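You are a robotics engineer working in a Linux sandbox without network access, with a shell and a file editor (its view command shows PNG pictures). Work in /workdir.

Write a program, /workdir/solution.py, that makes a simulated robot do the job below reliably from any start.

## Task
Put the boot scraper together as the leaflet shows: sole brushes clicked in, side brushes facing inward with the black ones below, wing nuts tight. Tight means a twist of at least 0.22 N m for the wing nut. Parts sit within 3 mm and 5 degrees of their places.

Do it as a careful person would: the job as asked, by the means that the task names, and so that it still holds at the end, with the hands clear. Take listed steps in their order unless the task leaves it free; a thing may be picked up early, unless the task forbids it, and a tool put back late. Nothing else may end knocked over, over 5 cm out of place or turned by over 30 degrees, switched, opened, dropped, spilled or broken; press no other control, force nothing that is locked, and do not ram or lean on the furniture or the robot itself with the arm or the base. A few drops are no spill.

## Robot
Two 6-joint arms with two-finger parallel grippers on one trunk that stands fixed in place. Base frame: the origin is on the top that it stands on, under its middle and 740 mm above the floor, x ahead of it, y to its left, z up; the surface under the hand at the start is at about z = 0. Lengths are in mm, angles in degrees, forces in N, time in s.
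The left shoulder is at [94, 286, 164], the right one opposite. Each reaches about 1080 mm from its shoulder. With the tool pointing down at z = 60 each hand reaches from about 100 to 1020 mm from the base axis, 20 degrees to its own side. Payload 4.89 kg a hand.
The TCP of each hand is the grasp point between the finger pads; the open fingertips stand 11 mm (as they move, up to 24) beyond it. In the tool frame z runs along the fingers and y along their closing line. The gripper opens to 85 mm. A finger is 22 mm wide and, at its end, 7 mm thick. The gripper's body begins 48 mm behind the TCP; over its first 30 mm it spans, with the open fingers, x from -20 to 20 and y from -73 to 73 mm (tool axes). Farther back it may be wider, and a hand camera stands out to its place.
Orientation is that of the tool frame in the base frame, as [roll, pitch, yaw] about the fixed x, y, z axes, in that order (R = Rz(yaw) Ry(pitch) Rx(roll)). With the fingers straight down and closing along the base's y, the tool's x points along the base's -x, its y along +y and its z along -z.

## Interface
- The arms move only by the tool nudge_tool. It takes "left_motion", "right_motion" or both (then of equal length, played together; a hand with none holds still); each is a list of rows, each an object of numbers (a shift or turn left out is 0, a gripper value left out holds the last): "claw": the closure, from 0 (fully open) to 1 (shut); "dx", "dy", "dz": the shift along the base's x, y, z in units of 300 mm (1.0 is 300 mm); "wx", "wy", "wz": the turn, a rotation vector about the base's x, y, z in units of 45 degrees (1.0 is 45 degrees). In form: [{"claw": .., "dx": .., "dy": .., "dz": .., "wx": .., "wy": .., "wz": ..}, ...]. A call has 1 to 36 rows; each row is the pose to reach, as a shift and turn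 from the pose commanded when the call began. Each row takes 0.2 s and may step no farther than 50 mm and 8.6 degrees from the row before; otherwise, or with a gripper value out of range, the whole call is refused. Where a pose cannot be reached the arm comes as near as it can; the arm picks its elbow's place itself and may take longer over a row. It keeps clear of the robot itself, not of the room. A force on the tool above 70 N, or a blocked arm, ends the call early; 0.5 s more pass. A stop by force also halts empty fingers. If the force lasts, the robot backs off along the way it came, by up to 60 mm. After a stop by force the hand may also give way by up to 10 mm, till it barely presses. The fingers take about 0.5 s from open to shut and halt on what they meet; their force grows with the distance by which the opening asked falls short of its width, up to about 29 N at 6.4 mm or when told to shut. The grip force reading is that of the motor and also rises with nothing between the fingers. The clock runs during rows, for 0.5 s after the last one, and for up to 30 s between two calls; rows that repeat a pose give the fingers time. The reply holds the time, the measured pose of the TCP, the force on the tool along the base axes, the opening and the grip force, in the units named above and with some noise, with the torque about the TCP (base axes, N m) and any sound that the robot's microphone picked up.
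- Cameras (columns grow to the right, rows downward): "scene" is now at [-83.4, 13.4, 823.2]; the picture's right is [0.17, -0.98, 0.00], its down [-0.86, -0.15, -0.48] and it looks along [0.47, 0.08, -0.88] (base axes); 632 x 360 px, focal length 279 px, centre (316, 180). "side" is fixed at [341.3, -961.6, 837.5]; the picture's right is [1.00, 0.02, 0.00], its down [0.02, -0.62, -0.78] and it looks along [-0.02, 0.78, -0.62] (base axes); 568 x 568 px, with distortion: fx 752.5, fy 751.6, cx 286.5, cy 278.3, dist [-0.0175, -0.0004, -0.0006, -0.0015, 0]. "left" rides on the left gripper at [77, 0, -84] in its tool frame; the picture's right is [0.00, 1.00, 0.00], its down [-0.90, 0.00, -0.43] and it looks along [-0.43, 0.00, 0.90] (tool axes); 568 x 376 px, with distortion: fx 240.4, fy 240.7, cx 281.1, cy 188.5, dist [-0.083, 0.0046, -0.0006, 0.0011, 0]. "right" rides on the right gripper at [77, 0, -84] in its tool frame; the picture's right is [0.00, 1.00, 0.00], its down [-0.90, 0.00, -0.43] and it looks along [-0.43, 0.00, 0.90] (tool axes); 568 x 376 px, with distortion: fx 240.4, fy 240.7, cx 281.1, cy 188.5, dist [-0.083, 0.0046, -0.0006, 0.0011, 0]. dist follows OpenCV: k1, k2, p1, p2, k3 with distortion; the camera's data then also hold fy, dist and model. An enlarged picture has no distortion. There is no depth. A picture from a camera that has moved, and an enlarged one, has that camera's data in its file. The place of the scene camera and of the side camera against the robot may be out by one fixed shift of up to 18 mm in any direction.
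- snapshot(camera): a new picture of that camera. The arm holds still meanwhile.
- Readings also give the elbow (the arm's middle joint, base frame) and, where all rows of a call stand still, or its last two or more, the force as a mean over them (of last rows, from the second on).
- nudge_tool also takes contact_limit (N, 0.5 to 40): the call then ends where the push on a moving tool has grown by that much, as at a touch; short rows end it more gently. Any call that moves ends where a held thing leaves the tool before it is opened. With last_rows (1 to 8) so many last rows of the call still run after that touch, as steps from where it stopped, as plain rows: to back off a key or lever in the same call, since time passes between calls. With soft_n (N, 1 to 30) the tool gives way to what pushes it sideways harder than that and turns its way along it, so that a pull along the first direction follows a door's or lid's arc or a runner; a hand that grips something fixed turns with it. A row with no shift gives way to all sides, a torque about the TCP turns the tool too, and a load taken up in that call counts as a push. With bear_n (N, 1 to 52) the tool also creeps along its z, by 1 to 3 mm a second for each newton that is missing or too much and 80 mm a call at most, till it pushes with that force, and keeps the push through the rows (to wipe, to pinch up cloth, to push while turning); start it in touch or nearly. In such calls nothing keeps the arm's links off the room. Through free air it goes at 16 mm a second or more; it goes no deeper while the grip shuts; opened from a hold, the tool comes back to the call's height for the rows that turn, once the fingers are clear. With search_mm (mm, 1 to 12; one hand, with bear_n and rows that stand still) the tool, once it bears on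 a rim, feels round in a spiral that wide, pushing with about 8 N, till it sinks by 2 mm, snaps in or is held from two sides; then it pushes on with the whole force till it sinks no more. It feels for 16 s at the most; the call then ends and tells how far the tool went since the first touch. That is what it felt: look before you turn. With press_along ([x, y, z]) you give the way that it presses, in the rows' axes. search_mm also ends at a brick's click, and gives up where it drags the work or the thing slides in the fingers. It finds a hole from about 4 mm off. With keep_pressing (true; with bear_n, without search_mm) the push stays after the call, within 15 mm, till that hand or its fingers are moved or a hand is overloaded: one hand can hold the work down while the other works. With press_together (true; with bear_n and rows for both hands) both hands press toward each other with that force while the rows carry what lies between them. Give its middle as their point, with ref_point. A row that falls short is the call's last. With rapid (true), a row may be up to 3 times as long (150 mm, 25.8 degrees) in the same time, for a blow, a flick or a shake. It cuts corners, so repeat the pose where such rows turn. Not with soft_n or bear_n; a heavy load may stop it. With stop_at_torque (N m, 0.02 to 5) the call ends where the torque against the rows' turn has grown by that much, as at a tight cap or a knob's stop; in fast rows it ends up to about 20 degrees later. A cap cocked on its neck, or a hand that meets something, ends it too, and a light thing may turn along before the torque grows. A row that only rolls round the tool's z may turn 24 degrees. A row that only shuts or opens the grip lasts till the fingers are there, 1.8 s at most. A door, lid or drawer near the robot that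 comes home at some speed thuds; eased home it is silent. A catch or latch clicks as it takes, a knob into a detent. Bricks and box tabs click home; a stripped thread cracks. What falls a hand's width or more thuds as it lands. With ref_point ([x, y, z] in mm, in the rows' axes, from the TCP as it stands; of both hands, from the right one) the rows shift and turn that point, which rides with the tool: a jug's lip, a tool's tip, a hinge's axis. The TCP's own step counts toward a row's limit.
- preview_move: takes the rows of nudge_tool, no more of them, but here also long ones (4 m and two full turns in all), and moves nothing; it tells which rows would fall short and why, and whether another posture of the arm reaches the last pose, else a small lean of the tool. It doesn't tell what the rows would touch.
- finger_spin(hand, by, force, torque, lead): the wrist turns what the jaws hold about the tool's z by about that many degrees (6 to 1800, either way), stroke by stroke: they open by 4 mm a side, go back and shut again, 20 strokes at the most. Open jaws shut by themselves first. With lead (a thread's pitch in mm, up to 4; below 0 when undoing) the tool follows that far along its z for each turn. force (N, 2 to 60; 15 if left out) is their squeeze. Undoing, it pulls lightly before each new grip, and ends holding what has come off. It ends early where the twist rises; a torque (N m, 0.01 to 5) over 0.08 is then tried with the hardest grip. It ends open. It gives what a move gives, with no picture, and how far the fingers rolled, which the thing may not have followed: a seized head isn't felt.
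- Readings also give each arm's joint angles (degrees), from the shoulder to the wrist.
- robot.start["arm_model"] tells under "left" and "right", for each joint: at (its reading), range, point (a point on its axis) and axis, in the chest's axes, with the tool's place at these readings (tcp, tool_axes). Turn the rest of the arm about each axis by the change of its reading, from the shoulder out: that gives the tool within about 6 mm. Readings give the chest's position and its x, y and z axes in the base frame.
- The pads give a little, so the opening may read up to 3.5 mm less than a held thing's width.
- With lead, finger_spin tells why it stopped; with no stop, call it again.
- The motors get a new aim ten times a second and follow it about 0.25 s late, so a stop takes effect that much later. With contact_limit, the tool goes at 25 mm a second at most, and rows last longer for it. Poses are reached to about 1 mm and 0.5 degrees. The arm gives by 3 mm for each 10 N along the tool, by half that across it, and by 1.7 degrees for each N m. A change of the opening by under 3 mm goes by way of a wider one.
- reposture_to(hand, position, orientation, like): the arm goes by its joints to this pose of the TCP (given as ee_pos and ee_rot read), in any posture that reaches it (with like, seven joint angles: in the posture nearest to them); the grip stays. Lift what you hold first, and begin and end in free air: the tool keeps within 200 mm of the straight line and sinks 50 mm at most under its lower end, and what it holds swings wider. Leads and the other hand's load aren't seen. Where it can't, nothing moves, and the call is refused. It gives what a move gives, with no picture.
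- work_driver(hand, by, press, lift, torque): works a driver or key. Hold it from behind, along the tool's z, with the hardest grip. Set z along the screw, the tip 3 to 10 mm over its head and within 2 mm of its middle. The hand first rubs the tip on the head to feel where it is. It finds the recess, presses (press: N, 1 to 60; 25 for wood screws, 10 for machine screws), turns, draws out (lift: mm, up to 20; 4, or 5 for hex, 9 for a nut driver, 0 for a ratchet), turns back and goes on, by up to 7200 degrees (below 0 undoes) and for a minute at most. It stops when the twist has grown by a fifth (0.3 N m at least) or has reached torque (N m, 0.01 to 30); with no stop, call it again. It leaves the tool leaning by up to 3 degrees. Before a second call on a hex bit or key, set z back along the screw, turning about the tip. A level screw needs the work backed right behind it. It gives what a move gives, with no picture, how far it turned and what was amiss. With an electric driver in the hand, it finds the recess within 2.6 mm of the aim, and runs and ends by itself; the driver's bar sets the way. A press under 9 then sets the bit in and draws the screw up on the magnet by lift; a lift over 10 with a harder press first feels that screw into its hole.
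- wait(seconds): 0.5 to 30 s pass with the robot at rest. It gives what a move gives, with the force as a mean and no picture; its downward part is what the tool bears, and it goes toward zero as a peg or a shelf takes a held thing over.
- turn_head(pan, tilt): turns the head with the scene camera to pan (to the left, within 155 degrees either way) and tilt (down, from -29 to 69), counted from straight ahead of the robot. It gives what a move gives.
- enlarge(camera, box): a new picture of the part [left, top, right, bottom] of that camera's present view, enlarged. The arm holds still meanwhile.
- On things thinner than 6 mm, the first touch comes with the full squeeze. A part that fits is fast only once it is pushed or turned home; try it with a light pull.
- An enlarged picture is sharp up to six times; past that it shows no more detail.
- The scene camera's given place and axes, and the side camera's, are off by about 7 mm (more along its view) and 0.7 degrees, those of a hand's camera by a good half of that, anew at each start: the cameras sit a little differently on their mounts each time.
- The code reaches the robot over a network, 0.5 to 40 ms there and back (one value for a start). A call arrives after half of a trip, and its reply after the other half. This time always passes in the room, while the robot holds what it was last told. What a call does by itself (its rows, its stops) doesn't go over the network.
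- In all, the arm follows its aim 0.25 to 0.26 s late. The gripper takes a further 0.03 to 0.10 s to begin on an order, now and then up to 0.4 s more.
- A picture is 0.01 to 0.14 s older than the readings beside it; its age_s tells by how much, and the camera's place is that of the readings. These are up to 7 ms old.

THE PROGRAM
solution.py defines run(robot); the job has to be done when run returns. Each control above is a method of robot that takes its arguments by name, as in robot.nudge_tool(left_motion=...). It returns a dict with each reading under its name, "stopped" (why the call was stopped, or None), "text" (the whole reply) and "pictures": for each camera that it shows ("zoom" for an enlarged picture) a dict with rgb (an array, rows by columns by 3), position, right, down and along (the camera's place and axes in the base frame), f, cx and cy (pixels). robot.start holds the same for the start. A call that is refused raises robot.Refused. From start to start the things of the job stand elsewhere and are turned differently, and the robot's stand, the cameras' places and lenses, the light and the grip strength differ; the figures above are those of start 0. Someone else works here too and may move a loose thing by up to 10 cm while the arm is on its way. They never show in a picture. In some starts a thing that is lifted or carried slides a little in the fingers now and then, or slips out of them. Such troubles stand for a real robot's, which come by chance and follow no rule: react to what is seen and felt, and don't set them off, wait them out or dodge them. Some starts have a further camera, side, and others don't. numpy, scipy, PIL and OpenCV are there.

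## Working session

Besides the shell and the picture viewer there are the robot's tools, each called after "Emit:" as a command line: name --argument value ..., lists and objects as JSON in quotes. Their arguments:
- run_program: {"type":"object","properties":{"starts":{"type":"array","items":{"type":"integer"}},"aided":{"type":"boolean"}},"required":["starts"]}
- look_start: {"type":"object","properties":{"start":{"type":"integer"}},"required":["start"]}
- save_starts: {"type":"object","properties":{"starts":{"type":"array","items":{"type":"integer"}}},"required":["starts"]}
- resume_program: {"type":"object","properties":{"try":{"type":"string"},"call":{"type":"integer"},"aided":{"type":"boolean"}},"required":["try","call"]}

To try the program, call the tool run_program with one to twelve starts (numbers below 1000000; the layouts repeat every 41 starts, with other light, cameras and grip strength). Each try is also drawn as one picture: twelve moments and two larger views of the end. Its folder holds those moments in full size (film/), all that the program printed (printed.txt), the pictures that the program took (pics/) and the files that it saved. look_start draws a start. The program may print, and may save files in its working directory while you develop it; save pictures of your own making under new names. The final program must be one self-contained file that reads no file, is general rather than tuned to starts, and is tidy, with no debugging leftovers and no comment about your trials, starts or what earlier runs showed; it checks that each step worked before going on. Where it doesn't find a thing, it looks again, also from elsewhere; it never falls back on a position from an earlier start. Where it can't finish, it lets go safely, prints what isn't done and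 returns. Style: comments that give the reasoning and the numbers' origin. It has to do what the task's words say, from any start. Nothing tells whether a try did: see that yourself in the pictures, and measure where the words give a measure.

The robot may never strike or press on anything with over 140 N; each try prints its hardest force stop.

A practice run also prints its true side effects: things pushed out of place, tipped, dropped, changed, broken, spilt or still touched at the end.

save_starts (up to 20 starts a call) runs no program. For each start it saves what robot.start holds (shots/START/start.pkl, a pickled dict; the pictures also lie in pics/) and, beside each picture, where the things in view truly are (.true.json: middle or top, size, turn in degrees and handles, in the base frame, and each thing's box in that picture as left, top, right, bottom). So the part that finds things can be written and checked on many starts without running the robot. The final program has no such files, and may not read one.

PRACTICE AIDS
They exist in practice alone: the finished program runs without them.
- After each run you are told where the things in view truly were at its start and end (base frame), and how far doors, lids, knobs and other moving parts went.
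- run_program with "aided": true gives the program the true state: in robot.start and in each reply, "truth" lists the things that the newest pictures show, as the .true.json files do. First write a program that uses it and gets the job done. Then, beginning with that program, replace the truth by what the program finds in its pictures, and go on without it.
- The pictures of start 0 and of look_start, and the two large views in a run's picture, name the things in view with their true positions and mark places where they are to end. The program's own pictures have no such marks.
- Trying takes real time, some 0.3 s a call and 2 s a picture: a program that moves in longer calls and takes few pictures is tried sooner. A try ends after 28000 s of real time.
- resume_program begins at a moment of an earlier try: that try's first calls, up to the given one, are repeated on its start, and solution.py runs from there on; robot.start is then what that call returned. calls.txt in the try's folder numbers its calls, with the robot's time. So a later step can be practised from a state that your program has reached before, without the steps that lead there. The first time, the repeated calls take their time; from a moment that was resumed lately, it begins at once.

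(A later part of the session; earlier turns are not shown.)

Emit:
run_program --starts '[272,273,274,275,258,271,1050,299,305,290,307]' --aided true

```text
start 272: the program ran to its end; ended at 1581 s after 1003 calls; force stops 0; side effects: none; picture: runs/042_start272/film.png
truly, at the start (base frame, mm): scraper base middle [265.0, 573.0, 50.0], turned 168.0 degrees; scraper bar middle [473.0, 636.0, 21.0], turned -93.0 degrees; stiff side brush middle [354.0, 760.0, 13.0], turned -89.0 degrees; soft side brush middle [178.0, 857.0, 13.0], turned -78.0 degrees; stiff side brush middle [314.0, 314.0, 13.0], turned 91.0 degrees; soft side brush middle [239.0, 394.0, 13.0], turned 89.0 degrees; spacer sleeve middle [637.0, 903.0, 14.0], turned -166.0 degrees; spacer sleeve middle [476.0, 945.0, 14.0], turned -96.0 degrees; spacer sleeve middle [375.0, 392.0, 14.0], turned 141.0 degrees; spacer sleeve middle [468.0, 376.0, 14.0], turned -80.0 degrees; sole brush middle [267.0, 981.0, 18.0], turned 108.0 degrees; sole brush middle [267.0, 226.0, 18.0], turned 101.0 degrees; wing nut middle [542.0, 916.0, 10.0], turned -62.0 degrees; wing nut middle [582.0, 812.0, 10.0], turned 154.0 degrees; wing nut middle [560.0, 295.0, 10.0], turned 146.0 degrees; wing nut middle [456.0, 200.0, 10.0], turned 166.0 degrees
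truly, at the end (base frame, mm): scraper base middle [369.0, 614.0, 50.0], turned 178.0 degrees; scraper bar middle [372.0, 695.0, 34.0], turned 178.0 degrees; stiff side brush middle [286.0, 603.0, 54.0], turned -2.0 degrees; soft side brush middle [286.0, 603.0, 80.0], turned -2.0 degrees; stiff side brush middle [450.0, 597.0, 54.0], turned 178.0 degrees; soft side brush middle [450.0, 598.0, 80.0], turned 178.0 degrees; spacer sleeve middle [461.0, 547.0, 27.0], turned -167.0 degrees; spacer sleeve middle [275.0, 654.0, 27.0], turned -103.0 degrees; spacer sleeve middle [271.0, 553.0, 27.0], turned 149.0 degrees; spacer sleeve middle [464.0, 647.0, 27.0], turned -87.0 degrees; sole brush middle [337.0, 595.0, 31.0], turned 178.0 degrees; sole brush middle [399.0, 593.0, 31.0], turned 178.0 degrees; wing nut middle [465.0, 647.0, 103.0], turned 94.0 degrees; wing nut middle [272.0, 553.0, 103.0], turned 70.0 degrees; wing nut middle [462.0, 547.0, 103.0], turned -117.0 degrees; wing nut middle [275.0, 653.0, 103.0], turned 147.0 degrees
The boot scraper is put together.

start 273: the program ran to its end; ended at 1512 s after 1007 calls; force stops 0; side effects: none; picture: runs/042_start273/film.png
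truly, at the start (base frame, mm): scraper base middle [278.0, 383.0, 50.0], turned -95.0 degrees; scraper bar middle [451.0, 356.0, 21.0], turned -65.0 degrees; stiff side brush middle [244.0, 560.0, 13.0], turned -91.0 degrees; soft side brush middle [634.0, 738.0, 13.0], turned 122.0 degrees; stiff side brush middle [318.0, 97.0, 13.0], turned 87.0 degrees; soft side brush middle [268.0, 186.0, 13.0], turned -97.0 degrees; spacer sleeve middle [440.0, 575.0, 14.0], turned 146.0 degrees; spacer sleeve middle [391.0, 590.0, 14.0], turned 133.0 degrees; spacer sleeve middle [476.0, 267.0, 14.0], turned -71.0 degrees; spacer sleeve middle [420.0, 229.0, 14.0], turned 30.0 degrees; sole brush middle [176.0, 688.0, 18.0], turned -127.0 degrees; sole brush middle [352.0, 14.0, 18.0], turned -88.0 degrees; wing nut middle [464.0, 532.0, 10.0], turned 3.0 degrees; wing nut middle [445.0, 677.0, 10.0], turned -9.0 degrees; wing nut middle [450.0, 96.0, 10.0], turned -165.0 degrees; wing nut middle [558.0, 89.0, 10.0], turned -124.0 degrees
truly, at the end (base frame, mm): scraper base middle [331.0, 275.0, 50.0], turned -95.0 degrees; scraper bar middle [249.0, 282.0, 34.0], turned -95.0 degrees; stiff side brush middle [352.0, 355.0, 54.0], turned -95.0 degrees; soft side brush middle [338.0, 192.0, 80.0], turned 85.0 degrees; stiff side brush middle [337.0, 192.0, 54.0], turned 85.0 degrees; soft side brush middle [353.0, 356.0, 80.0], turned -95.0 degrees; spacer sleeve middle [386.0, 175.0, 27.0], turned 136.0 degrees; spacer sleeve middle [304.0, 373.0, 27.0], turned 127.0 degrees; spacer sleeve middle [403.0, 364.0, 27.0], turned -71.0 degrees; spacer sleeve middle [286.0, 184.0, 27.0], turned 17.0 degrees; sole brush middle [353.0, 304.0, 31.0], turned -95.0 degrees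; sole brush middle [348.0, 243.0, 31.0], turned -95.0 degrees; wing nut middle [287.0, 184.0, 103.0], turned 174.0 degrees; wing nut middle [403.0, 364.0, 103.0], turned -173.0 degrees; wing nut middle [386.0, 175.0, 103.0], turned -5.0 degrees; wing nut middle [303.0, 373.0, 103.0], turned 26.0 degrees
The boot scraper is put together.

start 274: the program ran to its end; ended at 1383 s after 848 calls; force stops 0; side effects: none; picture: runs/042_start274/film.png
truly, at the start (base frame, mm): scraper base middle [320.0, 74.0, 50.0], turned -93.0 degrees; scraper bar middle [458.0, 148.0, 21.0], turned -98.0 degrees; stiff side brush middle [262.0, 251.0, 13.0], turned 90.0 degrees; soft side brush middle [290.0, 333.0, 13.0], turned -94.0 degrees; stiff side brush middle [354.0, -184.0, 13.0], turned 82.0 degrees; soft side brush middle [325.0, -98.0, 13.0], turned 90.0 degrees; spacer sleeve middle [308.0, 489.0, 14.0], turned -163.0 degrees; spacer sleeve middle [437.0, 352.0, 14.0], turned 173.0 degrees; spacer sleeve middle [461.0, -286.0, 14.0], turned 159.0 degrees; spacer sleeve middle [493.0, -42.0, 14.0], turned 103.0 degrees; sole brush middle [386.0, 421.0, 18.0], turned -80.0 degrees; sole brush middle [356.0, -275.0, 18.0], turned -91.0 degrees; wing nut middle [492.0, 323.0, 10.0], turned -28.0 degrees; wing nut middle [196.0, 492.0, 10.0], turned -42.0 degrees; wing nut middle [512.0, -193.0, 10.0], turned 110.0 degrees; wing nut middle [467.0, -208.0, 10.0], turned 99.0 degrees
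truly, at the end (base frame, mm): scraper base middle [320.0, 74.0, 50.0], turned -93.0 degrees; scraper bar middle [238.0, 79.0, 34.0], turned -93.0 degrees; stiff side brush middle [329.0, -8.0, 54.0], turned 87.0 degrees; soft side brush middle [338.0, 155.0, 80.0], turned -94.0 degrees; stiff side brush middle [339.0, 155.0, 54.0], turned -93.0 degrees; soft side brush middle [329.0, -9.0, 80.0], turned 87.0 degrees; spacer sleeve middle [378.0, -25.0, 27.0], turned -157.0 degrees; spacer sleeve middle [289.0, 170.0, 27.0], turned 163.0 degrees; spacer sleeve middle [278.0, -18.0, 27.0], turned 168.0 degrees; spacer sleeve middle [389.0, 164.0, 27.0], turned 104.0 degrees; sole brush middle [338.0, 42.0, 31.0], turned -93.0 degrees; sole brush middle [341.0, 104.0, 31.0], turned -93.0 degrees; wing nut middle [278.0, -19.0, 103.0], turned 170.0 degrees; wing nut middle [289.0, 171.0, 103.0], turned 165.0 degrees; wing nut middle [378.0, -25.0, 103.0], turned -106.0 degrees; wing nut middle [389.0, 165.0, 103.0], turned -111.0 degrees
The boot scraper is put together.

start 275: the program ran to its end; ended at 1580 s after 1049 calls; force stops 0; side effects: none; picture: runs/042_start275/film.png
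truly, at the start (base frame, mm): scraper base middle [261.0, 80.0, 50.0], turned -89.0 degrees; scraper bar middle [467.0, 28.0, 21.0], turned 98.0 degrees; stiff side brush middle [307.0, 259.0, 13.0], turned -90.0 degrees; soft side brush middle [277.0, 369.0, 13.0], turned -84.0 degrees; stiff side brush middle [419.0, -187.0, 13.0], turned 92.0 degrees; soft side brush middle [324.0, -99.0, 13.0], turned 93.0 degrees; spacer sleeve middle [604.0, 345.0, 14.0], turned -80.0 degrees; spacer sleeve middle [414.0, 365.0, 14.0], turned -54.0 degrees; spacer sleeve middle [538.0, -179.0, 14.0], turned -4.0 degrees; spacer sleeve middle [424.0, -31.0, 14.0], turned 103.0 degrees; sole brush middle [465.0, 267.0, 18.0], turned -174.0 degrees; sole brush middle [370.0, -262.0, 18.0], turned -98.0 degrees; wing nut middle [548.0, 479.0, 10.0], turned 132.0 degrees; wing nut middle [417.0, 425.0, 10.0], turned 179.0 degrees; wing nut middle [553.0, -260.0, 10.0], turned -168.0 degrees; wing nut middle [493.0, -107.0, 10.0], turned 137.0 degrees
truly, at the end (base frame, mm): scraper base middle [259.0, 80.0, 50.0], turned -90.0 degrees; scraper bar middle [178.0, 80.0, 34.0], turned 90.0 degrees; stiff side brush middle [273.0, 161.0, 54.0], turned -90.0 degrees; soft side brush middle [274.0, -3.0, 80.0], turned 90.0 degrees; stiff side brush middle [274.0, -2.0, 54.0], turned 90.0 degrees; soft side brush middle [273.0, 162.0, 80.0], turned -90.0 degrees; spacer sleeve middle [223.0, 175.0, 27.0], turned -83.0 degrees; spacer sleeve middle [223.0, -16.0, 27.0], turned -59.0 degrees; spacer sleeve middle [324.0, -15.0, 27.0], turned -9.0 degrees; spacer sleeve middle [323.0, 174.0, 27.0], turned 88.0 degrees; sole brush middle [280.0, 49.0, 31.0], turned -90.0 degrees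; sole brush middle [279.0, 111.0, 31.0], turned -90.0 degrees; wing nut middle [223.0, 174.0, 103.0], turned 150.0 degrees; wing nut middle [224.0, -16.0, 103.0], turned 152.0 degrees; wing nut middle [324.0, -15.0, 103.0], turned 50.0 degrees; wing nut middle [323.0, 175.0, 103.0], turned -19.0 degrees
The boot scraper is put together.

start 258: the program ran to its end; ended at 1454 s after 931 calls; force stops 0; side effects: none; picture: runs/042_start258/film.png
truly, at the start (base frame, mm): scraper base middle [302.0, 278.0, 50.0], turned -91.0 degrees; scraper bar middle [477.0, 243.0, 21.0], turned 103.0 degrees; stiff side brush middle [317.0, 472.0, 13.0], turned -89.0 degrees; soft side brush middle [323.0, 544.0, 13.0], turned -90.0 degrees; stiff side brush middle [322.0, 16.0, 13.0], turned 87.0 degrees; soft side brush middle [276.0, 101.0, 13.0], turned 92.0 degrees; spacer sleeve middle [386.0, 677.0, 14.0], turned -46.0 degrees; spacer sleeve middle [607.0, 527.0, 14.0], turned -129.0 degrees; spacer sleeve middle [433.0, 120.0, 14.0], turned -176.0 degrees; spacer sleeve middle [519.0, -5.0, 14.0], turned 133.0 degrees; sole brush middle [366.0, 616.0, 18.0], turned -101.0 degrees; sole brush middle [312.0, -86.0, 18.0], turned -94.0 degrees; wing nut middle [253.0, 696.0, 10.0], turned -96.0 degrees; wing nut middle [521.0, 622.0, 10.0], turned 8.0 degrees; wing nut middle [615.0, 8.0, 10.0], turned -172.0 degrees; wing nut middle [449.0, -61.0, 10.0], turned 81.0 degrees
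truly, at the end (base frame, mm): scraper base middle [312.0, 240.0, 50.0], turned -99.0 degrees; scraper bar middle [232.0, 252.0, 34.0], turned 81.0 degrees; stiff side brush middle [339.0, 318.0, 54.0], turned -98.0 degrees; soft side brush middle [339.0, 319.0, 80.0], turned -98.0 degrees; stiff side brush middle [314.0, 157.0, 54.0], turned 82.0 degrees; soft side brush middle [313.0, 156.0, 80.0], turned 82.0 degrees; spacer sleeve middle [362.0, 136.0, 27.0], turned -40.0 degrees; spacer sleeve middle [291.0, 339.0, 27.0], turned -31.0 degrees; spacer sleeve middle [263.0, 151.0, 27.0], turned 179.0 degrees; spacer sleeve middle [390.0, 324.0, 27.0], turned 138.0 degrees; sole brush middle [337.0, 267.0, 31.0], turned -99.0 degrees; sole brush middle [328.0, 206.0, 31.0], turned -99.0 degrees; wing nut middle [362.0, 136.0, 103.0], turned 23.0 degrees; wing nut middle [263.0, 151.0, 103.0], turned 166.0 degrees; wing nut middle [291.0, 339.0, 103.0], turned 8.0 degrees; wing nut middle [390.0, 324.0, 103.0], turned -114.0 degrees
The boot scraper is put together.

start 271: the program ran to its end; ended at 1453 s after 922 calls; force stops 1, the hardest at 70 N; side effects: none; picture: runs/042_start271/film.png
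truly, at the start (base frame, mm): scraper base middle [286.0, 471.0, 50.0], turned -2.0 degrees; scraper bar middle [460.0, 400.0, 21.0], turned 75.0 degrees; stiff side brush middle [286.0, 635.0, 13.0], turned -103.0 degrees; soft side brush middle [395.0, 745.0, 13.0], turned -90.0 degrees; stiff side brush middle [296.0, 223.0, 13.0], turned 92.0 degrees; soft side brush middle [211.0, 307.0, 13.0], turned 96.0 degrees; spacer sleeve middle [259.0, 812.0, 14.0], turned 161.0 degrees; spacer sleeve middle [399.0, 654.0, 14.0], turned 71.0 degrees; spacer sleeve middle [401.0, 45.0, 14.0], turned -166.0 degrees; spacer sleeve middle [429.0, 98.0, 14.0], turned -39.0 degrees; sole brush middle [144.0, 817.0, 18.0], turned -10.0 degrees; sole brush middle [194.0, 122.0, 18.0], turned -90.0 degrees; wing nut middle [421.0, 889.0, 10.0], turned -68.0 degrees; wing nut middle [524.0, 772.0, 10.0], turned 68.0 degrees; wing nut middle [435.0, 254.0, 10.0], turned -151.0 degrees; wing nut middle [541.0, 184.0, 10.0], turned 52.0 degrees
truly, at the end (base frame, mm): scraper base middle [388.0, 432.0, 50.0], turned 0.0 degrees; scraper bar middle [388.0, 351.0, 34.0], turned -180.0 degrees; stiff side brush middle [470.0, 446.0, 54.0], turned -180.0 degrees; soft side brush middle [470.0, 446.0, 80.0], turned -180.0 degrees; stiff side brush middle [307.0, 445.0, 54.0], turned 0.0 degrees; soft side brush middle [305.0, 445.0, 80.0], turned 1.0 degrees; spacer sleeve middle [482.0, 497.0, 27.0], turned 64.0 degrees; spacer sleeve middle [294.0, 395.0, 27.0], turned -156.0 degrees; spacer sleeve middle [293.0, 496.0, 27.0], turned -46.0 degrees; sole brush middle [357.0, 452.0, 31.0], turned 1.0 degrees; sole brush middle [419.0, 453.0, 31.0], turned 0.0 degrees; wing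 nut middle [293.0, 396.0, 103.0], turned -27.0 degrees; wing nut middle [483.0, 397.0, 103.0], turned -126.0 degrees; wing nut middle [483.0, 497.0, 103.0], turned -41.0 degrees; wing nut middle [293.0, 496.0, 103.0], turned -101.0 degrees
The boot scraper is put together.

start 1050: the program ran to its end; ended at 1724 s after 1107 calls; force stops 0; side effects: none; picture: runs/042_start1050/film.png
truly, at the start (base frame, mm): scraper base middle [286.0, 471.0, 50.0], turned -2.0 degrees; scraper bar middle [460.0, 400.0, 21.0], turned 75.0 degrees; stiff side brush middle [286.0, 635.0, 13.0], turned -103.0 degrees; soft side brush middle [395.0, 745.0, 13.0], turned -90.0 degrees; stiff side brush middle [296.0, 223.0, 13.0], turned 92.0 degrees; soft side brush middle [211.0, 307.0, 13.0], turned 96.0 degrees; spacer sleeve middle [259.0, 812.0, 14.0], turned 161.0 degrees; spacer sleeve middle [399.0, 654.0, 14.0], turned 71.0 degrees; spacer sleeve middle [401.0, 45.0, 14.0], turned -166.0 degrees; spacer sleeve middle [429.0, 98.0, 14.0], turned -39.0 degrees; sole brush middle [144.0, 817.0, 18.0], turned -10.0 degrees; sole brush middle [194.0, 122.0, 18.0], turned -90.0 degrees; wing nut middle [421.0, 889.0, 10.0], turned -68.0 degrees; wing nut middle [524.0, 772.0, 10.0], turned 68.0 degrees; wing nut middle [435.0, 254.0, 10.0], turned -151.0 degrees; wing nut middle [541.0, 184.0, 10.0], turned 52.0 degrees
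truly, at the end (base frame, mm): scraper base middle [382.0, 433.0, 50.0], turned 0.0 degrees; scraper bar middle [382.0, 351.0, 34.0], turned 0.0 degrees; stiff side brush middle [465.0, 446.0, 54.0], turned 180.0 degrees; soft side brush middle [300.0, 447.0, 80.0], turned 0.0 degrees; stiff side brush middle [301.0, 447.0, 54.0], turned 0.0 degrees; soft side brush middle [465.0, 446.0, 80.0], turned 179.0 degrees; spacer sleeve middle [477.0, 396.0, 27.0], turned 67.0 degrees; spacer sleeve middle [288.0, 498.0, 27.0], turned -113.0 degrees; spacer sleeve middle [288.0, 398.0, 27.0], turned -35.0 degrees; sole brush middle [352.0, 453.0, 31.0], turned 0.0 degrees; sole brush middle [414.0, 453.0, 31.0], turned 0.0 degrees; wing nut middle [288.0, 497.0, 103.0], turned 1.0 degrees; wing nut middle [287.0, 397.0, 103.0], turned -154.0 degrees; wing nut middle [477.0, 396.0, 103.0], turned 37.0 degrees; wing nut middle [478.0, 496.0, 103.0], turned -139.0 degrees
The boot scraper is put together.

start 299: the program ran to its end; ended at 1420 s after 934 calls; force stops 0; side effects: none; picture: runs/042_start299/film.png
truly, at the start (base frame, mm): scraper base middle [302.0, 278.0, 50.0], turned -91.0 degrees; scraper bar middle [477.0, 243.0, 21.0], turned 103.0 degrees; stiff side brush middle [317.0, 472.0, 13.0], turned -89.0 degrees; soft side brush middle [323.0, 544.0, 13.0], turned -90.0 degrees; stiff side brush middle [322.0, 16.0, 13.0], turned 87.0 degrees; soft side brush middle [276.0, 101.0, 13.0], turned 92.0 degrees; spacer sleeve middle [386.0, 677.0, 14.0], turned -46.0 degrees; spacer sleeve middle [607.0, 527.0, 14.0], turned -129.0 degrees; spacer sleeve middle [433.0, 120.0, 14.0], turned -176.0 degrees; spacer sleeve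 middle [519.0, -5.0, 14.0], turned 133.0 degrees; sole brush middle [366.0, 616.0, 18.0], turned -101.0 degrees; sole brush middle [312.0, -86.0, 18.0], turned -94.0 degrees; wing nut middle [253.0, 696.0, 10.0], turned -96.0 degrees; wing nut middle [521.0, 622.0, 10.0], turned 8.0 degrees; wing nut middle [615.0, 8.0, 10.0], turned -172.0 degrees; wing nut middle [449.0, -61.0, 10.0], turned 81.0 degrees
truly, at the end (base frame, mm): scraper base middle [312.0, 241.0, 50.0], turned -98.0 degrees; scraper bar middle [232.0, 252.0, 34.0], turned 82.0 degrees; stiff side brush middle [337.0, 319.0, 54.0], turned -98.0 degrees; soft side brush middle [337.0, 320.0, 80.0], turned -98.0 degrees; stiff side brush middle [315.0, 159.0, 54.0], turned 82.0 degrees; soft side brush middle [313.0, 158.0, 80.0], turned 82.0 degrees; spacer sleeve middle [362.0, 138.0, 27.0], turned -61.0 degrees; spacer sleeve middle [289.0, 339.0, 27.0], turned -30.0 degrees; spacer sleeve middle [264.0, 152.0, 27.0], turned -177.0 degrees; spacer sleeve middle [389.0, 326.0, 27.0], turned 139.0 degrees; sole brush middle [336.0, 269.0, 31.0], turned -98.0 degrees; sole brush middle [327.0, 207.0, 31.0], turned -98.0 degrees; wing nut middle [362.0, 138.0, 103.0], turned 25.0 degrees; wing nut middle [263.0, 152.0, 103.0], turned -144.0 degrees; wing nut middle [289.0, 340.0, 103.0], turned 140.0 degrees; wing nut middle [389.0, 326.0, 103.0], turned -56.0 degrees
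The boot scraper is put together.

start 305: the program ran to its end; ended at 1483 s after 952 calls; force stops 0; side effects: none; picture: runs/042_start305/film.png
truly, at the start (base frame, mm): scraper base middle [285.0, 388.0, 50.0], turned -96.0 degrees; scraper bar middle [442.0, 369.0, 21.0], turned -84.0 degrees; stiff side brush middle [209.0, 599.0, 13.0], turned -105.0 degrees; soft side brush middle [553.0, 717.0, 13.0], turned 132.0 degrees; stiff side brush middle [321.0, 120.0, 13.0], turned 83.0 degrees; soft side brush middle [336.0, 203.0, 13.0], turned 87.0 degrees; spacer sleeve middle [432.0, 268.0, 14.0], turned 149.0 degrees; spacer sleeve middle [322.0, 571.0, 14.0], turned -121.0 degrees; spacer sleeve middle [432.0, 575.0, 14.0], turned 95.0 degrees; spacer sleeve middle [505.0, 72.0, 14.0], turned -117.0 degrees; sole brush middle [255.0, 687.0, 18.0], turned -83.0 degrees; sole brush middle [234.0, 10.0, 18.0], turned -91.0 degrees; wing nut middle [424.0, 690.0, 10.0], turned 177.0 degrees; wing nut middle [325.0, 800.0, 10.0], turned 104.0 degrees; wing nut middle [463.0, 54.0, 10.0], turned -107.0 degrees; wing nut middle [461.0, 122.0, 10.0], turned -140.0 degrees
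truly, at the end (base frame, mm): scraper base middle [363.0, 443.0, 50.0], turned -106.0 degrees; scraper bar middle [285.0, 466.0, 34.0], turned -106.0 degrees; stiff side brush middle [399.0, 518.0, 54.0], turned -106.0 degrees; soft side brush middle [399.0, 519.0, 80.0], turned -106.0 degrees; stiff side brush middle [354.0, 361.0, 54.0], turned 73.0 degrees; soft side brush middle [353.0, 361.0, 80.0], turned 73.0 degrees; spacer sleeve middle [451.0, 516.0, 27.0], turned 145.0 degrees; spacer sleeve middle [398.0, 334.0, 27.0], turned -114.0 degrees; spacer sleeve middle [302.0, 363.0, 27.0], turned 96.0 degrees; spacer sleeve middle [355.0, 544.0, 27.0], turned -114.0 degrees; sole brush middle [391.0, 467.0, 31.0], turned -106.0 degrees; sole brush middle [373.0, 408.0, 31.0], turned -106.0 degrees; wing nut middle [355.0, 545.0, 103.0], turned -39.0 degrees; wing nut middle [302.0, 362.0, 103.0], turned -107.0 degrees; wing nut middle [451.0, 516.0, 103.0], turned 43.0 degrees; wing nut middle [398.0, 334.0, 103.0], turned 24.0 degrees
The boot scraper is put together.

start 290: the program ran to its end; ended at 1470 s after 958 calls; force stops 0; side effects: none; picture: runs/042_start290/film.png
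truly, at the start (base frame, mm): scraper base middle [309.0, 378.0, 50.0], turned -88.0 degrees; scraper bar middle [463.0, 461.0, 21.0], turned -72.0 degrees; stiff side brush middle [275.0, 558.0, 13.0], turned -92.0 degrees; soft side brush middle [364.0, 650.0, 13.0], turned -101.0 degrees; stiff side brush middle [383.0, 103.0, 13.0], turned -91.0 degrees; soft side brush middle [228.0, 185.0, 13.0], turned 85.0 degrees; spacer sleeve middle [255.0, 781.0, 14.0], turned 41.0 degrees; spacer sleeve middle [232.0, 717.0, 14.0], turned 131.0 degrees; spacer sleeve middle [361.0, 163.0, 14.0], turned 44.0 degrees; spacer sleeve middle [506.0, 94.0, 14.0], turned -9.0 degrees; sole brush middle [423.0, 776.0, 18.0], turned -68.0 degrees; sole brush middle [347.0, 29.0, 18.0], turned -101.0 degrees; wing nut middle [494.0, 581.0, 10.0], turned -108.0 degrees; wing nut middle [123.0, 612.0, 10.0], turned -24.0 degrees; wing nut middle [400.0, 214.0, 10.0], turned 106.0 degrees; wing nut middle [634.0, 100.0, 10.0], turned -83.0 degrees
truly, at the end (base frame, mm): scraper base middle [354.0, 312.0, 50.0], turned -88.0 degrees; scraper bar middle [273.0, 309.0, 34.0], turned -89.0 degrees; stiff side brush middle [371.0, 230.0, 54.0], turned 92.0 degrees; soft side brush middle [367.0, 394.0, 80.0], turned -89.0 degrees; stiff side brush middle [367.0, 394.0, 54.0], turned -88.0 degrees; soft side brush middle [370.0, 230.0, 80.0], turned 92.0 degrees; spacer sleeve middle [421.0, 218.0, 27.0], turned 45.0 degrees; spacer sleeve middle [321.0, 216.0, 27.0], turned -13.0 degrees; sole brush middle [375.0, 281.0, 31.0], turned -89.0 degrees; sole brush middle [373.0, 343.0, 31.0], turned -89.0 degrees; wing nut middle [321.0, 216.0, 103.0], turned 80.0 degrees; wing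 nut middle [315.0, 406.0, 103.0], turned 27.0 degrees; wing nut middle [415.0, 408.0, 103.0], turned 122.0 degrees; wing nut middle [421.0, 218.0, 103.0], turned 13.0 degrees
The boot scraper is put together.

start 307: the program ran to its end; ended at 1642 s after 1063 calls; force stops 0; side effects: none; picture: runs/042_start307/film.png
truly, at the start (base frame, mm): scraper base middle [287.0, 484.0, 50.0], turned -88.0 degrees; scraper bar middle [478.0, 476.0, 21.0], turned -90.0 degrees; stiff side brush middle [297.0, 658.0, 13.0], turned -87.0 degrees; soft side brush middle [139.0, 806.0, 13.0], turned -147.0 degrees; stiff side brush middle [421.0, 247.0, 13.0], turned -165.0 degrees; soft side brush middle [209.0, 270.0, 13.0], turned -87.0 degrees; spacer sleeve middle [442.0, 559.0, 14.0], turned -112.0 degrees; spacer sleeve middle [245.0, 779.0, 14.0], turned 35.0 degrees; spacer sleeve middle [350.0, 221.0, 14.0], turned 93.0 degrees; spacer sleeve middle [495.0, 166.0, 14.0], turned -115.0 degrees; sole brush middle [422.0, 735.0, 18.0], turned 6.0 degrees; sole brush middle [219.0, 134.0, 18.0], turned 86.0 degrees; wing nut middle [439.0, 613.0, 10.0], turned 98.0 degrees; wing nut middle [415.0, 841.0, 10.0], turned -87.0 degrees; wing nut middle [605.0, 182.0, 10.0], turned 85.0 degrees; wing nut middle [544.0, 239.0, 10.0], turned 47.0 degrees
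truly, at the end (base frame, mm): scraper base middle [320.0, 437.0, 50.0], turned -89.0 degrees; scraper bar middle [239.0, 435.0, 34.0], turned 91.0 degrees; stiff side brush middle [336.0, 355.0, 54.0], turned 91.0 degrees; soft side brush middle [333.0, 519.0, 80.0], turned -89.0 degrees; stiff side brush middle [333.0, 519.0, 54.0], turned -88.0 degrees; soft side brush middle [336.0, 355.0, 80.0], turned 91.0 degrees; spacer sleeve middle [283.0, 531.0, 27.0], turned -111.0 degrees; spacer sleeve middle [382.0, 532.0, 27.0], turned 23.0 degrees; spacer sleeve middle [386.0, 343.0, 27.0], turned 96.0 degrees; spacer sleeve middle [287.0, 341.0, 27.0], turned -111.0 degrees; sole brush middle [341.0, 406.0, 31.0], turned -88.0 degrees; sole brush middle [340.0, 468.0, 31.0], turned 91.0 degrees; wing nut middle [386.0, 343.0, 103.0], turned -117.0 degrees; wing nut middle [382.0, 533.0, 103.0], turned 62.0 degrees; wing nut middle [282.0, 531.0, 103.0], turned -120.0 degrees; wing nut middle [286.0, 341.0, 103.0], turned -164.0 degrees
The boot scraper is put together.
```

```bash
cd /workdir; for r in runs/042_*; do echo "== $r"; grep -E "TROUBLE|LEANT|   ! .*[a-z]$|SHOVE|PRESSED|PUT|PULL|END cpu|thud" $r/log.txt | sed -E 's/ +/ /g' | cut -c1-170; done
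```

```text
== runs/042_start1050
 77 72 PULL [286.8 469.9] 357.88
 91 112 PUT scraper (445 602 z0 y0) 1.00
 91 112 PULL [286.8 469.9] 357.88
 103 143 TROUBLE in pick_up : the yellow side brush has turned in the fingers
 109 161 PUT *yellow s (470 427 z0 y270) 1.00
 119 180 PULL [286.8 469.9] 357.88
 136 228 PUT *yellow s (620 802 z0 y90) 1.00
 144 241 PULL [286.8 469.9] 357.88
 166 275 PULL [341. 447.6] 358.91
 280 399 ! ['heard: snap'] None
 302 438 ! ['heard: snap'] None
 435 662 TROUBLE in line_up : the sleeve has slid in the fingers
 444 690 PUT *sleeve (420 581 z0 y45) 1.00
 519 812 TROUBLE in line_up : the black side brush has slid in the fingers
 527 833 PUT *black si (395 606 z0 y0) 1.00
 594 928 TROUBLE in line_up : the yellow side brush has slid in the fingers
 603 950 PUT *yellow s (395 606 z0 y0) 1.00
 864 1353 PUT wing nut (370 281 z0 y0) 1.00
 994 1554 ! ['heard: thud'] stopped in row 9 (left hand): the held thing left the tool; the commanded pose is now the measured one
 995 1555 TROUBLE in put_down : the wing nut has slipped out of the fingers
1107 1724 END cpu 67.31 real 2521.51 pics 279
== runs/042_start258
 33 51 TROUBLE in calibrate : the right arm was held up on its way
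 109 128 PULL [300.6 278.4] 268.99
 127 175 PUT *yellow s (470 452 z0 y90) 1.00
 135 184 PULL [300.6 278.4] 268.99
 251 314 ! ['heard: snap'] None
 279 356 ! ['heard: snap'] None
 399 582 PUT sleeve (470 231 z0 y90) 1.00
 744 1144 PUT wing nut (320 56 z0 y45) 1.00
 840 1311 PUT *wing nut (245 56 z0 y45) 1.00
 931 1454 END cpu 47.32 real 2183.33 pics 233
== runs/042_start271
 78 73 PULL [286.2 470.2] 357.93
 96 114 PUT scraper (495 631 z0 y90) 1.00
 96 114 PULL [286.2 470.2] 357.93
 103 136 TROUBLE in pick_up : the hand met something
 123 170 PULL [286.2 470.2] 357.93
 138 199 ! [] stopped in row 3 (left hand): the force on the tool passed its limit at 70 N (the readings are from after the stop); the commanded pose is now the measured 
 145 203 PULL [333.6 451.5] 359.21
 258 330 ! ['heard: snap'] None
 280 371 ! ['heard: snap'] None
 515 807 PUT *yellow s (395 606 z0 y0) 1.00
 832 1312 PUT wing nut (395 281 z0 y0) 1.00
 922 1454 END cpu 49.22 real 2091.42 pics 229
== runs/042_start272
 78 63 PULL [265.5 574.1] 167.52
 94 105 PUT scraper (370 856 z0 y0) 1.00
 94 105 PULL [265.5 574.1] 167.52
 113 136 PULL [311.4 597.6] 178.22
 235 266 ! ['heard: snap'] None
 253 314 PUT *sole bru (395 456 z0 y0) 1.00
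 284 359 ! ['heard: snap'] None
 334 452 TROUBLE in inspect : the sleeve is not where it was
 483 708 PUT *black si (370 806 z0 y0) 1.00
 564 858 PUT yellow s (320 406 z0 y0) 1.00
 702 1089 PUT wing nut (370 456 z0 y90) 1.00
 808 1263 PUT wing nut (370 456 z0 y0) 1.00
 908 1439 PUT *wing nut (370 456 z0 y270) 1.00
1003 1581 END cpu 58.32 real 2309.15 pics 240
== runs/042_start273
 78 67 PULL [277.7 383. ] 264.91
 93 118 PUT *scraper (495 381 z0 y90) 1.00
 101 126 PULL [277.7 383. ] 264.91
 121 184 PUT *yellow s (320 706 z0 y90) 1.00
 129 197 PULL [277.7 383. ] 264.91
 145 237 PUT *sleeve (445 481 z0 y0) 1.00
 153 247 PULL [277.7 383. ] 264.91
 176 278 PULL [304.5 328.4] 264.94
 300 408 ! ['heard: snap'] None
 319 453 PUT *sole bru (320 456 z0 y0) 1.00
 349 492 ! ['heard: snap'] None
 541 812 PUT black si (270 81 z0 y0) 1.00
1007 1512 END cpu 64.28 real 2187.95 pics 236
== runs/042_start274
 99 99 ! ['heard: snap'] None
 117 148 PUT sole bru (170 131 z0 y90) 1.00
 125 164 ! [] stopped in row 14 (right hand): the held thing left the tool; the commanded pose is now the measured one
 126 166 TROUBLE in pick_up : the sole brush has slipped out of the fingers
 160 222 ! ['heard: snap'] None
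 273 435 PUT sleeve (470 31 z0 y0) 1.00
 314 496 ! [] stopped in row 14 (left hand): the held thing left the tool; the commanded pose is now the measured one
 315 498 TROUBLE in pick_up : the black side brush has slipped out of the fingers
 375 607 PUT black si (320 -194 z0 y0) 1.00
 450 749 PUT *yellow s (245 -119 z0 y0) 1.00
 759 1242 PUT wing nut (320 256 z0 y270) 1.00
 848 1384 END cpu 42.16 real 2089.65 pics 178
== runs/042_start275
 101 108 ! ['heard: snap'] None
 127 149 ! ['heard: snap'] None
 272 385 PUT sleeve (420 81 z0 y0) 1.00
 306 447 TROUBLE in pick_up : the hand met something
 338 489 ! [] stopped in row 11 (right hand): the held thing left the tool; the commanded pose is now the measured one
 339 490 TROUBLE in pick_up : the black side brush has slipped out of the fingers
 428 589 TROUBLE in fit : the black side brush did not go home
 438 613 PUT *black si (445 81 z0 y90) 1.00
 527 746 TROUBLE in line_up : the yellow side brush has slid in the fingers
 536 768 PUT *yellow s (445 81 z0 y90) 1.00
 593 846 TROUBLE in line_up : the yellow side brush has slid in the fingers
 602 869 PUT *yellow s (445 81 z0 y90) 1.00
 836 1236 PUT wing nut (270 256 z0 y270) 1.00
 946 1423 PUT *wing nut (245 256 z0 y225) 1.00
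1049 1580 END cpu 50.17 real 2208.44 pics 201
== runs/042_start290
 80 75 PULL [308.7 378.2] 272.54
 96 123 PUT yellow s (195 156 z0 y315) 1.00
 96 123 PULL [308.7 378.2] 272.54
 115 170 PUT *wing nut (195 656 z0 y0) 1.00
 123 181 PULL [308.7 378.2] 272.54
 148 217 PULL [342.9 328.7] 272.25
 265 342 ! ['heard: snap'] None
 292 387 ! ['heard: snap'] None
 753 1124 PUT wing nut (320 131 z0 y45) 1.00
 853 1296 PUT wing nut (345 131 z0 y45) 1.00
 856 1302 TROUBLE in pick_up : the wing nut needs another grip
 872 1340 PUT wing nut (345 131 z0 y45) 1.00
 958 1470 END cpu 53.71 real 2077.83 pics 220
== runs/042_start299
 80 80 PULL [301.2 278.7] 269.00
 95 124 PUT *yellow s (470 456 z0 y90) 1.00
 103 133 PULL [301.2 278.7] 269.00
 222 263 ! ['heard: snap'] None
 251 307 ! ['heard: snap'] None
 371 530 PUT sleeve (470 231 z0 y90) 1.00
 731 1097 PUT wing nut (320 56 z0 y45) 1.00
 843 1273 PUT wing nut (320 431 z0 y270) 1.00
 934 1420 END cpu 44.36 real 2060.49 pics 210
== runs/042_start305
 76 71 PULL [284.5 388.6] 264.14
 91 119 PUT black si (170 156 z0 y90) 1.00
 91 119 PULL [284.5 388.6] 264.14
 106 164 PUT *scraper (495 331 z0 y90) 1.00
 114 172 PULL [284.5 388.6] 264.14
 128 210 PUT *sleeve (370 631 z0 y0) 1.00
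 136 219 PULL [284.5 388.6] 264.14
 156 253 PULL [327.2 416.6] 253.55
 254 363 TROUBLE in pick_up : the fingers did not close on the sole brush
 297 426 ! ['heard: snap'] None
 320 466 ! ['heard: snap'] None
 866 1344 PUT wing nut (270 281 z0 y90) 1.00
 952 1483 END cpu 62.47 real 2323.92 pics 226
== runs/042_start307
 79 65 PULL [286.2 484.2] 271.98
 95 108 PUT black si (320 806 z0 y90) 1.00
 95 108 PULL [286.2 484.2] 271.98
 217 268 ! ['heard: snap'] None
 235 308 TROUBLE in line_up : the hand met something
 244 331 PUT *sole bru (420 206 z0 y90) 1.00
 273 377 ! ['heard: snap'] None
 292 423 PUT scraper (470 331 z0 y270) 1.00
 303 446 ! [] stopped in row 1 (right hand): the held thing left the tool; the commanded pose is now the measured one
 303 446 TROUBLE in pick_up : the scraper bar has slipped out of the fingers
 399 619 ! [] stopped in row 14 (left hand): the held thing left the tool; the commanded pose is now the measured one
 400 620 TROUBLE in pick_up : the sleeve has slipped out of the fingers
 499 755 TROUBLE in line_up : the black side brush has slid in the fingers
 509 781 PUT *black si (295 631 z0 y0) 1.00
 644 999 PUT *yellow s (295 631 z0 y0) 1.00
 975 1511 PUT wing nut (320 256 z0 y45) 1.00
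1063 1642 END cpu 54.82 real 2485.58 pics 251
```

```bash
cd /workdir; cat src/p5_things.py
```

```text
# ---------------------------------------------------------------- the kit

@dataclass(frozen=True, eq=False)
class Kind:
    """Sizes as measured on the parts; the fingers always close across the width."""
    name: str
    length: float
    width: float
    height: float
    opening: float  # of the fingers on their way down
    tips: float  # height of the fingertips over the part's underside in the grip
    tipped_from: "Kind" = None

    @property
    def standing(self):
        return self.tipped_from or self


# The tips keep above the fences (6 high), the bar's slots (20) and the sole brushes beside
# the black side brushes (8); sleeves and nuts are held low, where they stay upright best.
SOLE = Kind("sole brush", 130, 36, 36, 52, 5.0)
BAR = Kind("scraper bar", 130, 12, 42, 30, 17.5)
SLEEVE = Kind("sleeve", 18, 18, 28, 36, 4.0)
BLACK = Kind("black side brush", 156, 53, 26, 66, 11.0)
YELLOW = Kind("yellow side brush", 156, 53, 26, 66, 11.0)
NUT = Kind("wing nut", 39, 17, 21, 34, 3.0)
KIT = {SOLE: 2, BAR: 1, SLEEVE: 4, BLACK: 2, YELLOW: 2, NUT: 4}
# A part that has fallen may lie tipped over about its length, with its top to the left; for a side
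# brush that means standing on its back. Upside down, a part stands on its bristles or its wings.
# On its way up again the bar stands on end, its top edge ahead.
LYING = {kind: replace(kind, width=kind.height, height=kind.width, opening=kind.height + 16,
                       tips=2.0 if kind is BAR else kind.tips, tipped_from=kind) for kind in KIT}
UPSIDE_DOWN = {shape.standing: replace(shape, tipped_from=shape.standing)
               for shape in (SOLE, NUT, LYING[BLACK], LYING[YELLOW])}
BAR_ON_END = Kind(BAR.name, BAR.height, BAR.width, BAR.length, BAR.opening, 110.0, BAR)

# In the frame of the base: x along its long side, y away from the end with the bar's slots.
PLATE_SIZE, PLATE_TOP, STUD_TOP = (244, 200), 13.0, 100.4
STUDS = np.array([[-95, -35], [-95, 65], [95, -35], [95, 65]], float)


@dataclass
class Thing:
    """A part or the base. yaw runs along its length; a side brush's bristles point left of it."""
    kind: Kind
    xy: np.ndarray
    yaw: float
    z: float = 0.0  # of its underside
    score: float = 0.0
    astray: bool = False  # it may lie tipped over, or on the scraper

    def points(self, local):
        """Points given in the thing's own frame, in the robot's."""
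        return np.r_[self.xy, self.z] + np.asarray(local, float) @ about_z(self.yaw).T

    def corners(self, spare=0.0):
        return np.maximum(box_corners(self.box(), spare), [-np.inf, -np.inf, self.z])

    def spine(self):
        """Points along its middle, such that balls of its half width round them make up its shape."""
        count = int(np.ceil(self.kind.length / self.kind.width))
        half = max(self.kind.length - self.kind.width, 0) / 2
        return self.points([[x, 0, self.kind.height / 2] for x in np.linspace(-half, half, count)])

    def box(self, width=None):
        return box(self.xy, self.yaw, self.kind.length, width or self.kind.width, self.z + self.kind.height)


BASE = Kind("base", *PLATE_SIZE, PLATE_TOP, 0, 0)


def stud_tops(base):
    return base.points(np.c_[STUDS, np.full(4, STUD_TOP)])


@dataclass(frozen=True)
class Place:
    """Where a part belongs, in the frame of the base."""
    kind: Kind
    xy: tuple
    z: float
    yaws: tuple

    def on(self, base, yaw=None):
        yaw = self.yaws[0] if yaw is None else yaw
        return Thing(self.kind, base.points([*self.xy, 0])[:2], base.yaw + yaw, base.z + self.z)

    def box(self, base):
        return self.on(base).box(NUT.length if self.kind is NUT else None)  # a nut may point any way

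    def holds(self, part, base):
        """Whether a part is seen about here, if not quite home."""
        turn = np.abs(wrap(base.yaw + np.array(self.yaws) - part.yaw)).min()
        return part.kind is self.kind and norm(self.on(base).xy - part.xy) < 7 and turn < 8 and part.z < self.z + 25


ANY_YAW = tuple(range(0, 360, 15))
# The leaflet's steps. Each layer on the studs starts at the top of the one below.
STEPS = [[Place(SOLE, (x, 21), 13, (90, 270)) for x in (-31, 31)],
         [Place(BAR, (0, -81), 13, (0, 180))],
         [Place(SLEEVE, tuple(stud), 13, ANY_YAW) for stud in STUDS],
         [Place(BLACK, (side * 81.5, 15), 41, (side * 90,)) for side in (-1, 1)],
         [Place(YELLOW, (side * 81.5, 15), 67, (side * 90,)) for side in (-1, 1)],
         [Place(NUT, tuple(stud), 93, ANY_YAW) for stud in STUDS]]


class Room:
    """All that the arms have to keep clear of, as boxes."""

    def __init__(self):
        self.corner = None  # of the table; walls rise right behind its far and its left edge
        self.fixtures = []
        self.clutter = []
        self.base = None
        self.studs_known = False  # till then the base is known to 8 mm only, and not which way round it lies
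        self.half_seen = False  # an arm was hemmed in while the table was looked over
        self.filled = []  # the places that hold their part
        self.loose = []
        self.foreign = {}  # for each material, the places where other things showed it from the start
        self.heard = ""  # since the sole brushes were last known to be clicked in
        self.searches = 0
        self.fumbles = 0  # grips in a row that have failed
        self.let_downs = []  # things that were not what or where they seemed
        self.faults = []  # what is wrong with parts that are fitted

    def missing(self, kind):
        return KIT[kind] - sum(place.kind is kind for place in self.filled)

    def exchange(self, part, *others):
        self.loose = [other for other in self.loose if other is not part] + list(others)

    def empty_places(self):
        return [place for place in itertools.chain(*STEPS) if place not in self.filled]

    def furniture(self):
        far, left = self.corner + 10
        walls = [box((far + 500, 0), 0, 1000, 5000, 5000), box((0, left + 500), 0, 5000, 1000, 5000)]
        # The head's pole leans back from a foot under the robot's middle.
        mast = [box((0, 0), 0, 110, 110, 135), box((-70, 0), 180, 240, 44, 950, wedge=True)]
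        return walls + mast + self.fixtures

    def scraper(self, studs=STUDS):
        if self.base is None:
            return []
        shapes = [((0, 0), *PLATE_SIZE, PLATE_TOP)]
        for side in (-1, 1):  # the bar's slots, and the fences round the sole brushes
            shapes += [((side * 61, -81), 22, 24, 33), ((side * 31, 21), 44, 138, 19)]
        if self.studs_known:
            shapes += [(stud, 9, 9, STUD_TOP) for stud in studs]
        else:
            shapes += [(stud, 24, 24, STUD_TOP) for stud in (*STUDS, *-STUDS)]
        boxes = [box(self.base.points([*xy, 0]), self.base.yaw, *size) for xy, *size in shapes]
        return boxes + [place.box(self.base) for place in self.filled]

    def boxes(self, without=None):
        return self.furniture() + self.scraper() + self.clutter + [
            part.box() for part in self.loose if part is not without]
```

```bash
cd /workdir; awk '$1>=123 && $1<=168' runs/042_start271/all.txt | sed -E 's/ +/ /g' | cut -c1-260; echo; awk '$1>=150 && $1<=185' runs/042_start1050/all.txt | sed -E 's/ +/ /g' | grep -E "bear|plan|pulled" | cut -c1-260
```

```text
 123 170 round [164.9 294.2] 45 ['*yellow s (164 294 z0 y6) 0.92 true-est [ 0.7 -0. ] dz 0.0 yaw -0.2 tilt 0']
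 123 170 PULL [286.2 470.2] 357.93
 123 170 plan [ 95. -35.] [111. -45.5] left 75 -> [397.2 424.7] 357.93
 124 176.4 l r20 [358.7, 409.4, 179.5] [179.3, 3.2, -117.7] F [-1.0, 0.2, 0.0] M [0.01, 0.0, -0.01] w 85.4 
 125 177.3 l r2 [378.8, 431.3, 181.3] [-180.0, -0.3, -105.3] F [0.7, 0.5, 0.5] M [-0.01, -0.01, -0.01] w 85.4 
 128 177 base [-0.2 -0.2] 0.00 true-est [0. 1.] dz 0.5 yaw 0.1 tilt 0
 129 178.7 l r1 [379.6, 431.1, 179.8] [180.0, 0.5, -104.8] F [0.5, -1.5, 0.7] M [0.01, 0.04, -0.02] w 29.9 
 130 181.7 l r9 {'contact_limit': 7.0} [379.0, 432.0, 130.6] [180.0, -0.3, -105.3] F [-0.7, -0.4, 0.1] M [0.01, 0.01, 0.0] w 29.9 
 131 184.9 l r10 {'contact_limit': 7.0} [380.5, 431.6, 75.4] [-179.7, 0.0, -104.8] F [-0.3, 0.2, 0.5] M [0.03, 0.02, 0.01] w 29.9 
 132 185.6 l r1 [379.6, 431.1, 75.7] [179.6, 0.0, -104.8] F [0.9, 0.3, -0.1] M [-0.02, 0.0, 0.01] w 29.9 
 133 186.3 l r1 [379.3, 431.9, 76.5] [-179.9, 0.0, -105.2] F [0.1, 0.1, 0.2] M [0.01, -0.01, 0.0] w 29.9 
 134 187.3 l r1 [379.8, 431.8, 76.6] [-179.8, 0.0, -105.1] F [2.6, -1.3, 0.5] M [-0.05, 0.0, 0.0] w 7.5 
 135 188.6 l r4 {'bear_n': 7, 'press_along': [0, 0, 1]} [379.8, 431.8, 76.6] [-179.9, 0.0, -105.1] F [0.6, 0.7, -5.6] M [-0.03, -0.05, 0.03] w 7.5 
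 136 193.1 l r20 {'bear_n': 7, 'press_along': [0, 0, 1]} [399.7, 422.8, 83.1] [179.2, -0.1, -105.0] F [-21.0, 6.3, -3.6] M [-0.05, 0.15, -0.01] w 7.5 
 137 197.6 l r20 {'bear_n': 7, 'press_along': [0, 0, 1]} [427.2, 412.0, 94.6] [179.0, 0.0, -105.0] F [-20.3, 8.0, -3.5] M [0.11, 0.25, 0.07] w 7.5 
 138 198.6 l r5 {'bear_n': 7, 'press_along': [0, 0, 1]} [427.7, 411.5, 92.4] [179.1, 0.3, -104.9] F [-2.3, -0.2, -0.8] M [-0.02, -0.07, 0.05] w 7.5 stopped in row 3 (left hand): the force on the tool passed its limit at 70 N (the readings are from after the 
 138 199 ! [] stopped in row 3 (left hand): the force on the tool passed its limit at 70 N (the readings are from after the stop); the commanded pose is now the measured one
 139 199.5 l r1 [427.7, 411.5, 92.4] [179.1, 0.3, -104.9] F [-0.3, -0.1, 0.5] M [0.01, 0.0, -0.01] w 30.4 
 140 202.4 l r12 [427.8, 411.5, 180.3] [179.1, 0.3, -104.9] F [-0.1, -0.4, -0.1] M [0.05, -0.01, -0.02] w 30.4 
 141 203.3 l r1 [403.0, 410.9, 179.3] [179.3, 0.3, -104.9] F [0.1, 0.5, 0.8] M [-0.01, -0.03, -0.03] w 30.4 
 145 203 base [-0.4 1.5] 1.46 true-est [0.4 0.5] dz 0.4 yaw -0.2 tilt 0
 145 203 pulled [333.6 451.5] 359.21
 145 203 PULL [333.6 451.5] 359.21
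 145 203 plan [ 95. -35.] [ 56. -21.5] left 75 -> [389.6 430. ] 359.21
 146 204.9 l r1 [403.2, 415.7, 180.5] [179.5, -0.1, -104.9] F [-0.7, 0.5, -0.6] M [-0.01, -0.04, -0.02] w 30.4 
 150 205 base [-0. -0.2] 0.00 true-est [0.5 0.6] dz 0.4 yaw -0.2 tilt 0
 151 205.9 l r1 [428.1, 415.1, 179.4] [-179.9, -0.1, -104.8] F [0.0, 0.2, 0.2] M [0.02, 0.05, 0.02] w 30.4 
 152 208.8 l r9 {'contact_limit': 7.0} [427.8, 416.0, 131.5] [-179.8, -0.1, -105.4] F [0.4, 0.1, 0.1] M [0.01, 0.02, -0.01] w 30.4 
 153 212.1 l r10 {'contact_limit': 7.0} [427.8, 414.2, 76.1] [179.8, 0.2, -104.8] F [-0.3, 0.3, 0.1] M [0.02, -0.02, -0.02] w 30.4 
 154 212.8 l r1 [427.5, 414.7, 76.2] [-179.8, -0.1, -104.8] F [0.0, -0.4, -0.5] M [-0.01, 0.02, 0.01] w 30.4 
 155 213.7 l r1 [428.1, 414.5, 76.4] [-179.7, -0.1, -104.8] F [2.4, -1.1, 0.4] M [-0.04, -0.11, 0.03] w 8.0 
 156 215.0 l r4 {'bear_n': 7, 'press_along': [0, 0, 1]} [428.1, 414.6, 76.4] [-179.7, -0.2, -104.8] F [5.0, -1.2, -9.6] M [-0.06, -0.12, -0.01] w 8.0 
 157 219.5 l r20 {'bear_n': 7, 'press_along': [0, 0, 1]} [447.7, 406.2, 83.7] [179.2, -0.2, -104.8] F [-20.3, 7.1, -5.3] M [-0.03, 0.18, 0.02] w 8.0 
 158 224.1 l r20 {'bear_n': 7, 'press_along': [0, 0, 1]} [475.5, 395.7, 96.0] [179.0, -0.2, -104.6] F [-21.9, 5.4, -3.3] M [0.04, 0.28, 0.11] w 8.0 
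 159 225.6 l r5 {'bear_n': 7, 'press_along': [0, 0, 1]} [483.0, 392.9, 94.4] [179.0, -0.2, -104.7] F [-18.0, 5.8, -6.4] M [0.07, 0.26, 0.09] w 8.0 
 160 226.9 l r1 [482.9, 393.0, 94.3] [179.1, -0.2, -104.7] F [-0.4, -0.4, 0.4] M [0.0, 0.03, 0.0] w 30.3 
 161 229.8 l r12 [489.5, 392.0, 185.0] [-179.8, 0.2, -105.2] F [-0.5, 0.0, 0.6] M [0.01, -0.02, 0.01] w 30.3 
 162 230.8 l r1 [464.0, 390.9, 184.6] [-179.8, 0.2, -105.2] F [-0.3, -0.2, 0.2] M [0.0, 0.0, 0.0] w 30.3 
 166 231 base [-0.6 1.5] 1.46 true-est [0.2 0.5] dz 0.4 yaw -0.5 tilt 0
 166 231 pulled [387.8 431.5] 360.53
 167 235.7 l r19 [529.7, 821.3, 320.1] [179.6, -13.0, -99.9] F [0.2, 0.2, -0.1] M [0.03, 0.0, 0.02] w 85.1 

 156 259.5 l r4 {'bear_n': 7, 'press_along': [0, 0, 1]} [379.9, 431.3, 76.0] [-180.0, -0.1, -105.1] F [1.1, 1.1, -6.1] M [0.01, -0.01, 0.0] w 7.8 
 157 264.0 l r20 {'bear_n': 7, 'press_along': [0, 0, 1]} [401.4, 422.6, 81.2] [179.3, -0.1, -105.0] F [-17.1, 7.5, -5.5] M [0.04, 0.11, 0.02] w 7.8 
 158 268.5 l r20 {'bear_n': 7, 'press_along': [0, 0, 1]} [427.8, 411.0, 89.3] [179.1, -0.1, -104.9] F [-22.3, 7.6, -3.2] M [0.05, 0.15, 0.07] w 7.8 
 159 270.1 l r5 {'bear_n': 7, 'press_along': [0, 0, 1]} [435.0, 408.3, 90.5] [179.2, -0.3, -104.9] F [-19.5, 7.4, -5.3] M [-0.05, 0.21, 0.03] w 7.8 
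 166 275 pulled [341. 447.6] 358.91
 166 275 plan [ 95. -35.] [ 41.9 -16.4] left 75 -> [383. 431.3] 358.91
 177 286.7 l r4 {'bear_n': 7, 'press_along': [0, 0, 1]} [435.1, 410.8, 76.7] [180.0, 0.0, -105.2] F [-0.2, 2.8, -7.1] M [0.01, -0.01, 0.01] w 7.7 
 178 291.2 l r20 {'bear_n': 7, 'press_along': [0, 0, 1]} [456.5, 401.9, 82.5] [179.3, 0.0, -105.0] F [-17.6, 6.6, -7.4] M [0.07, 0.1, 0.06] w 7.7 
 179 294.7 l r15 {'bear_n': 7, 'press_along': [0, 0, 1]} [477.6, 393.5, 88.8] [179.1, 0.0, -105.0] F [-18.3, 5.8, -4.5] M [0.09, 0.17, 0.05] w 7.7 
```

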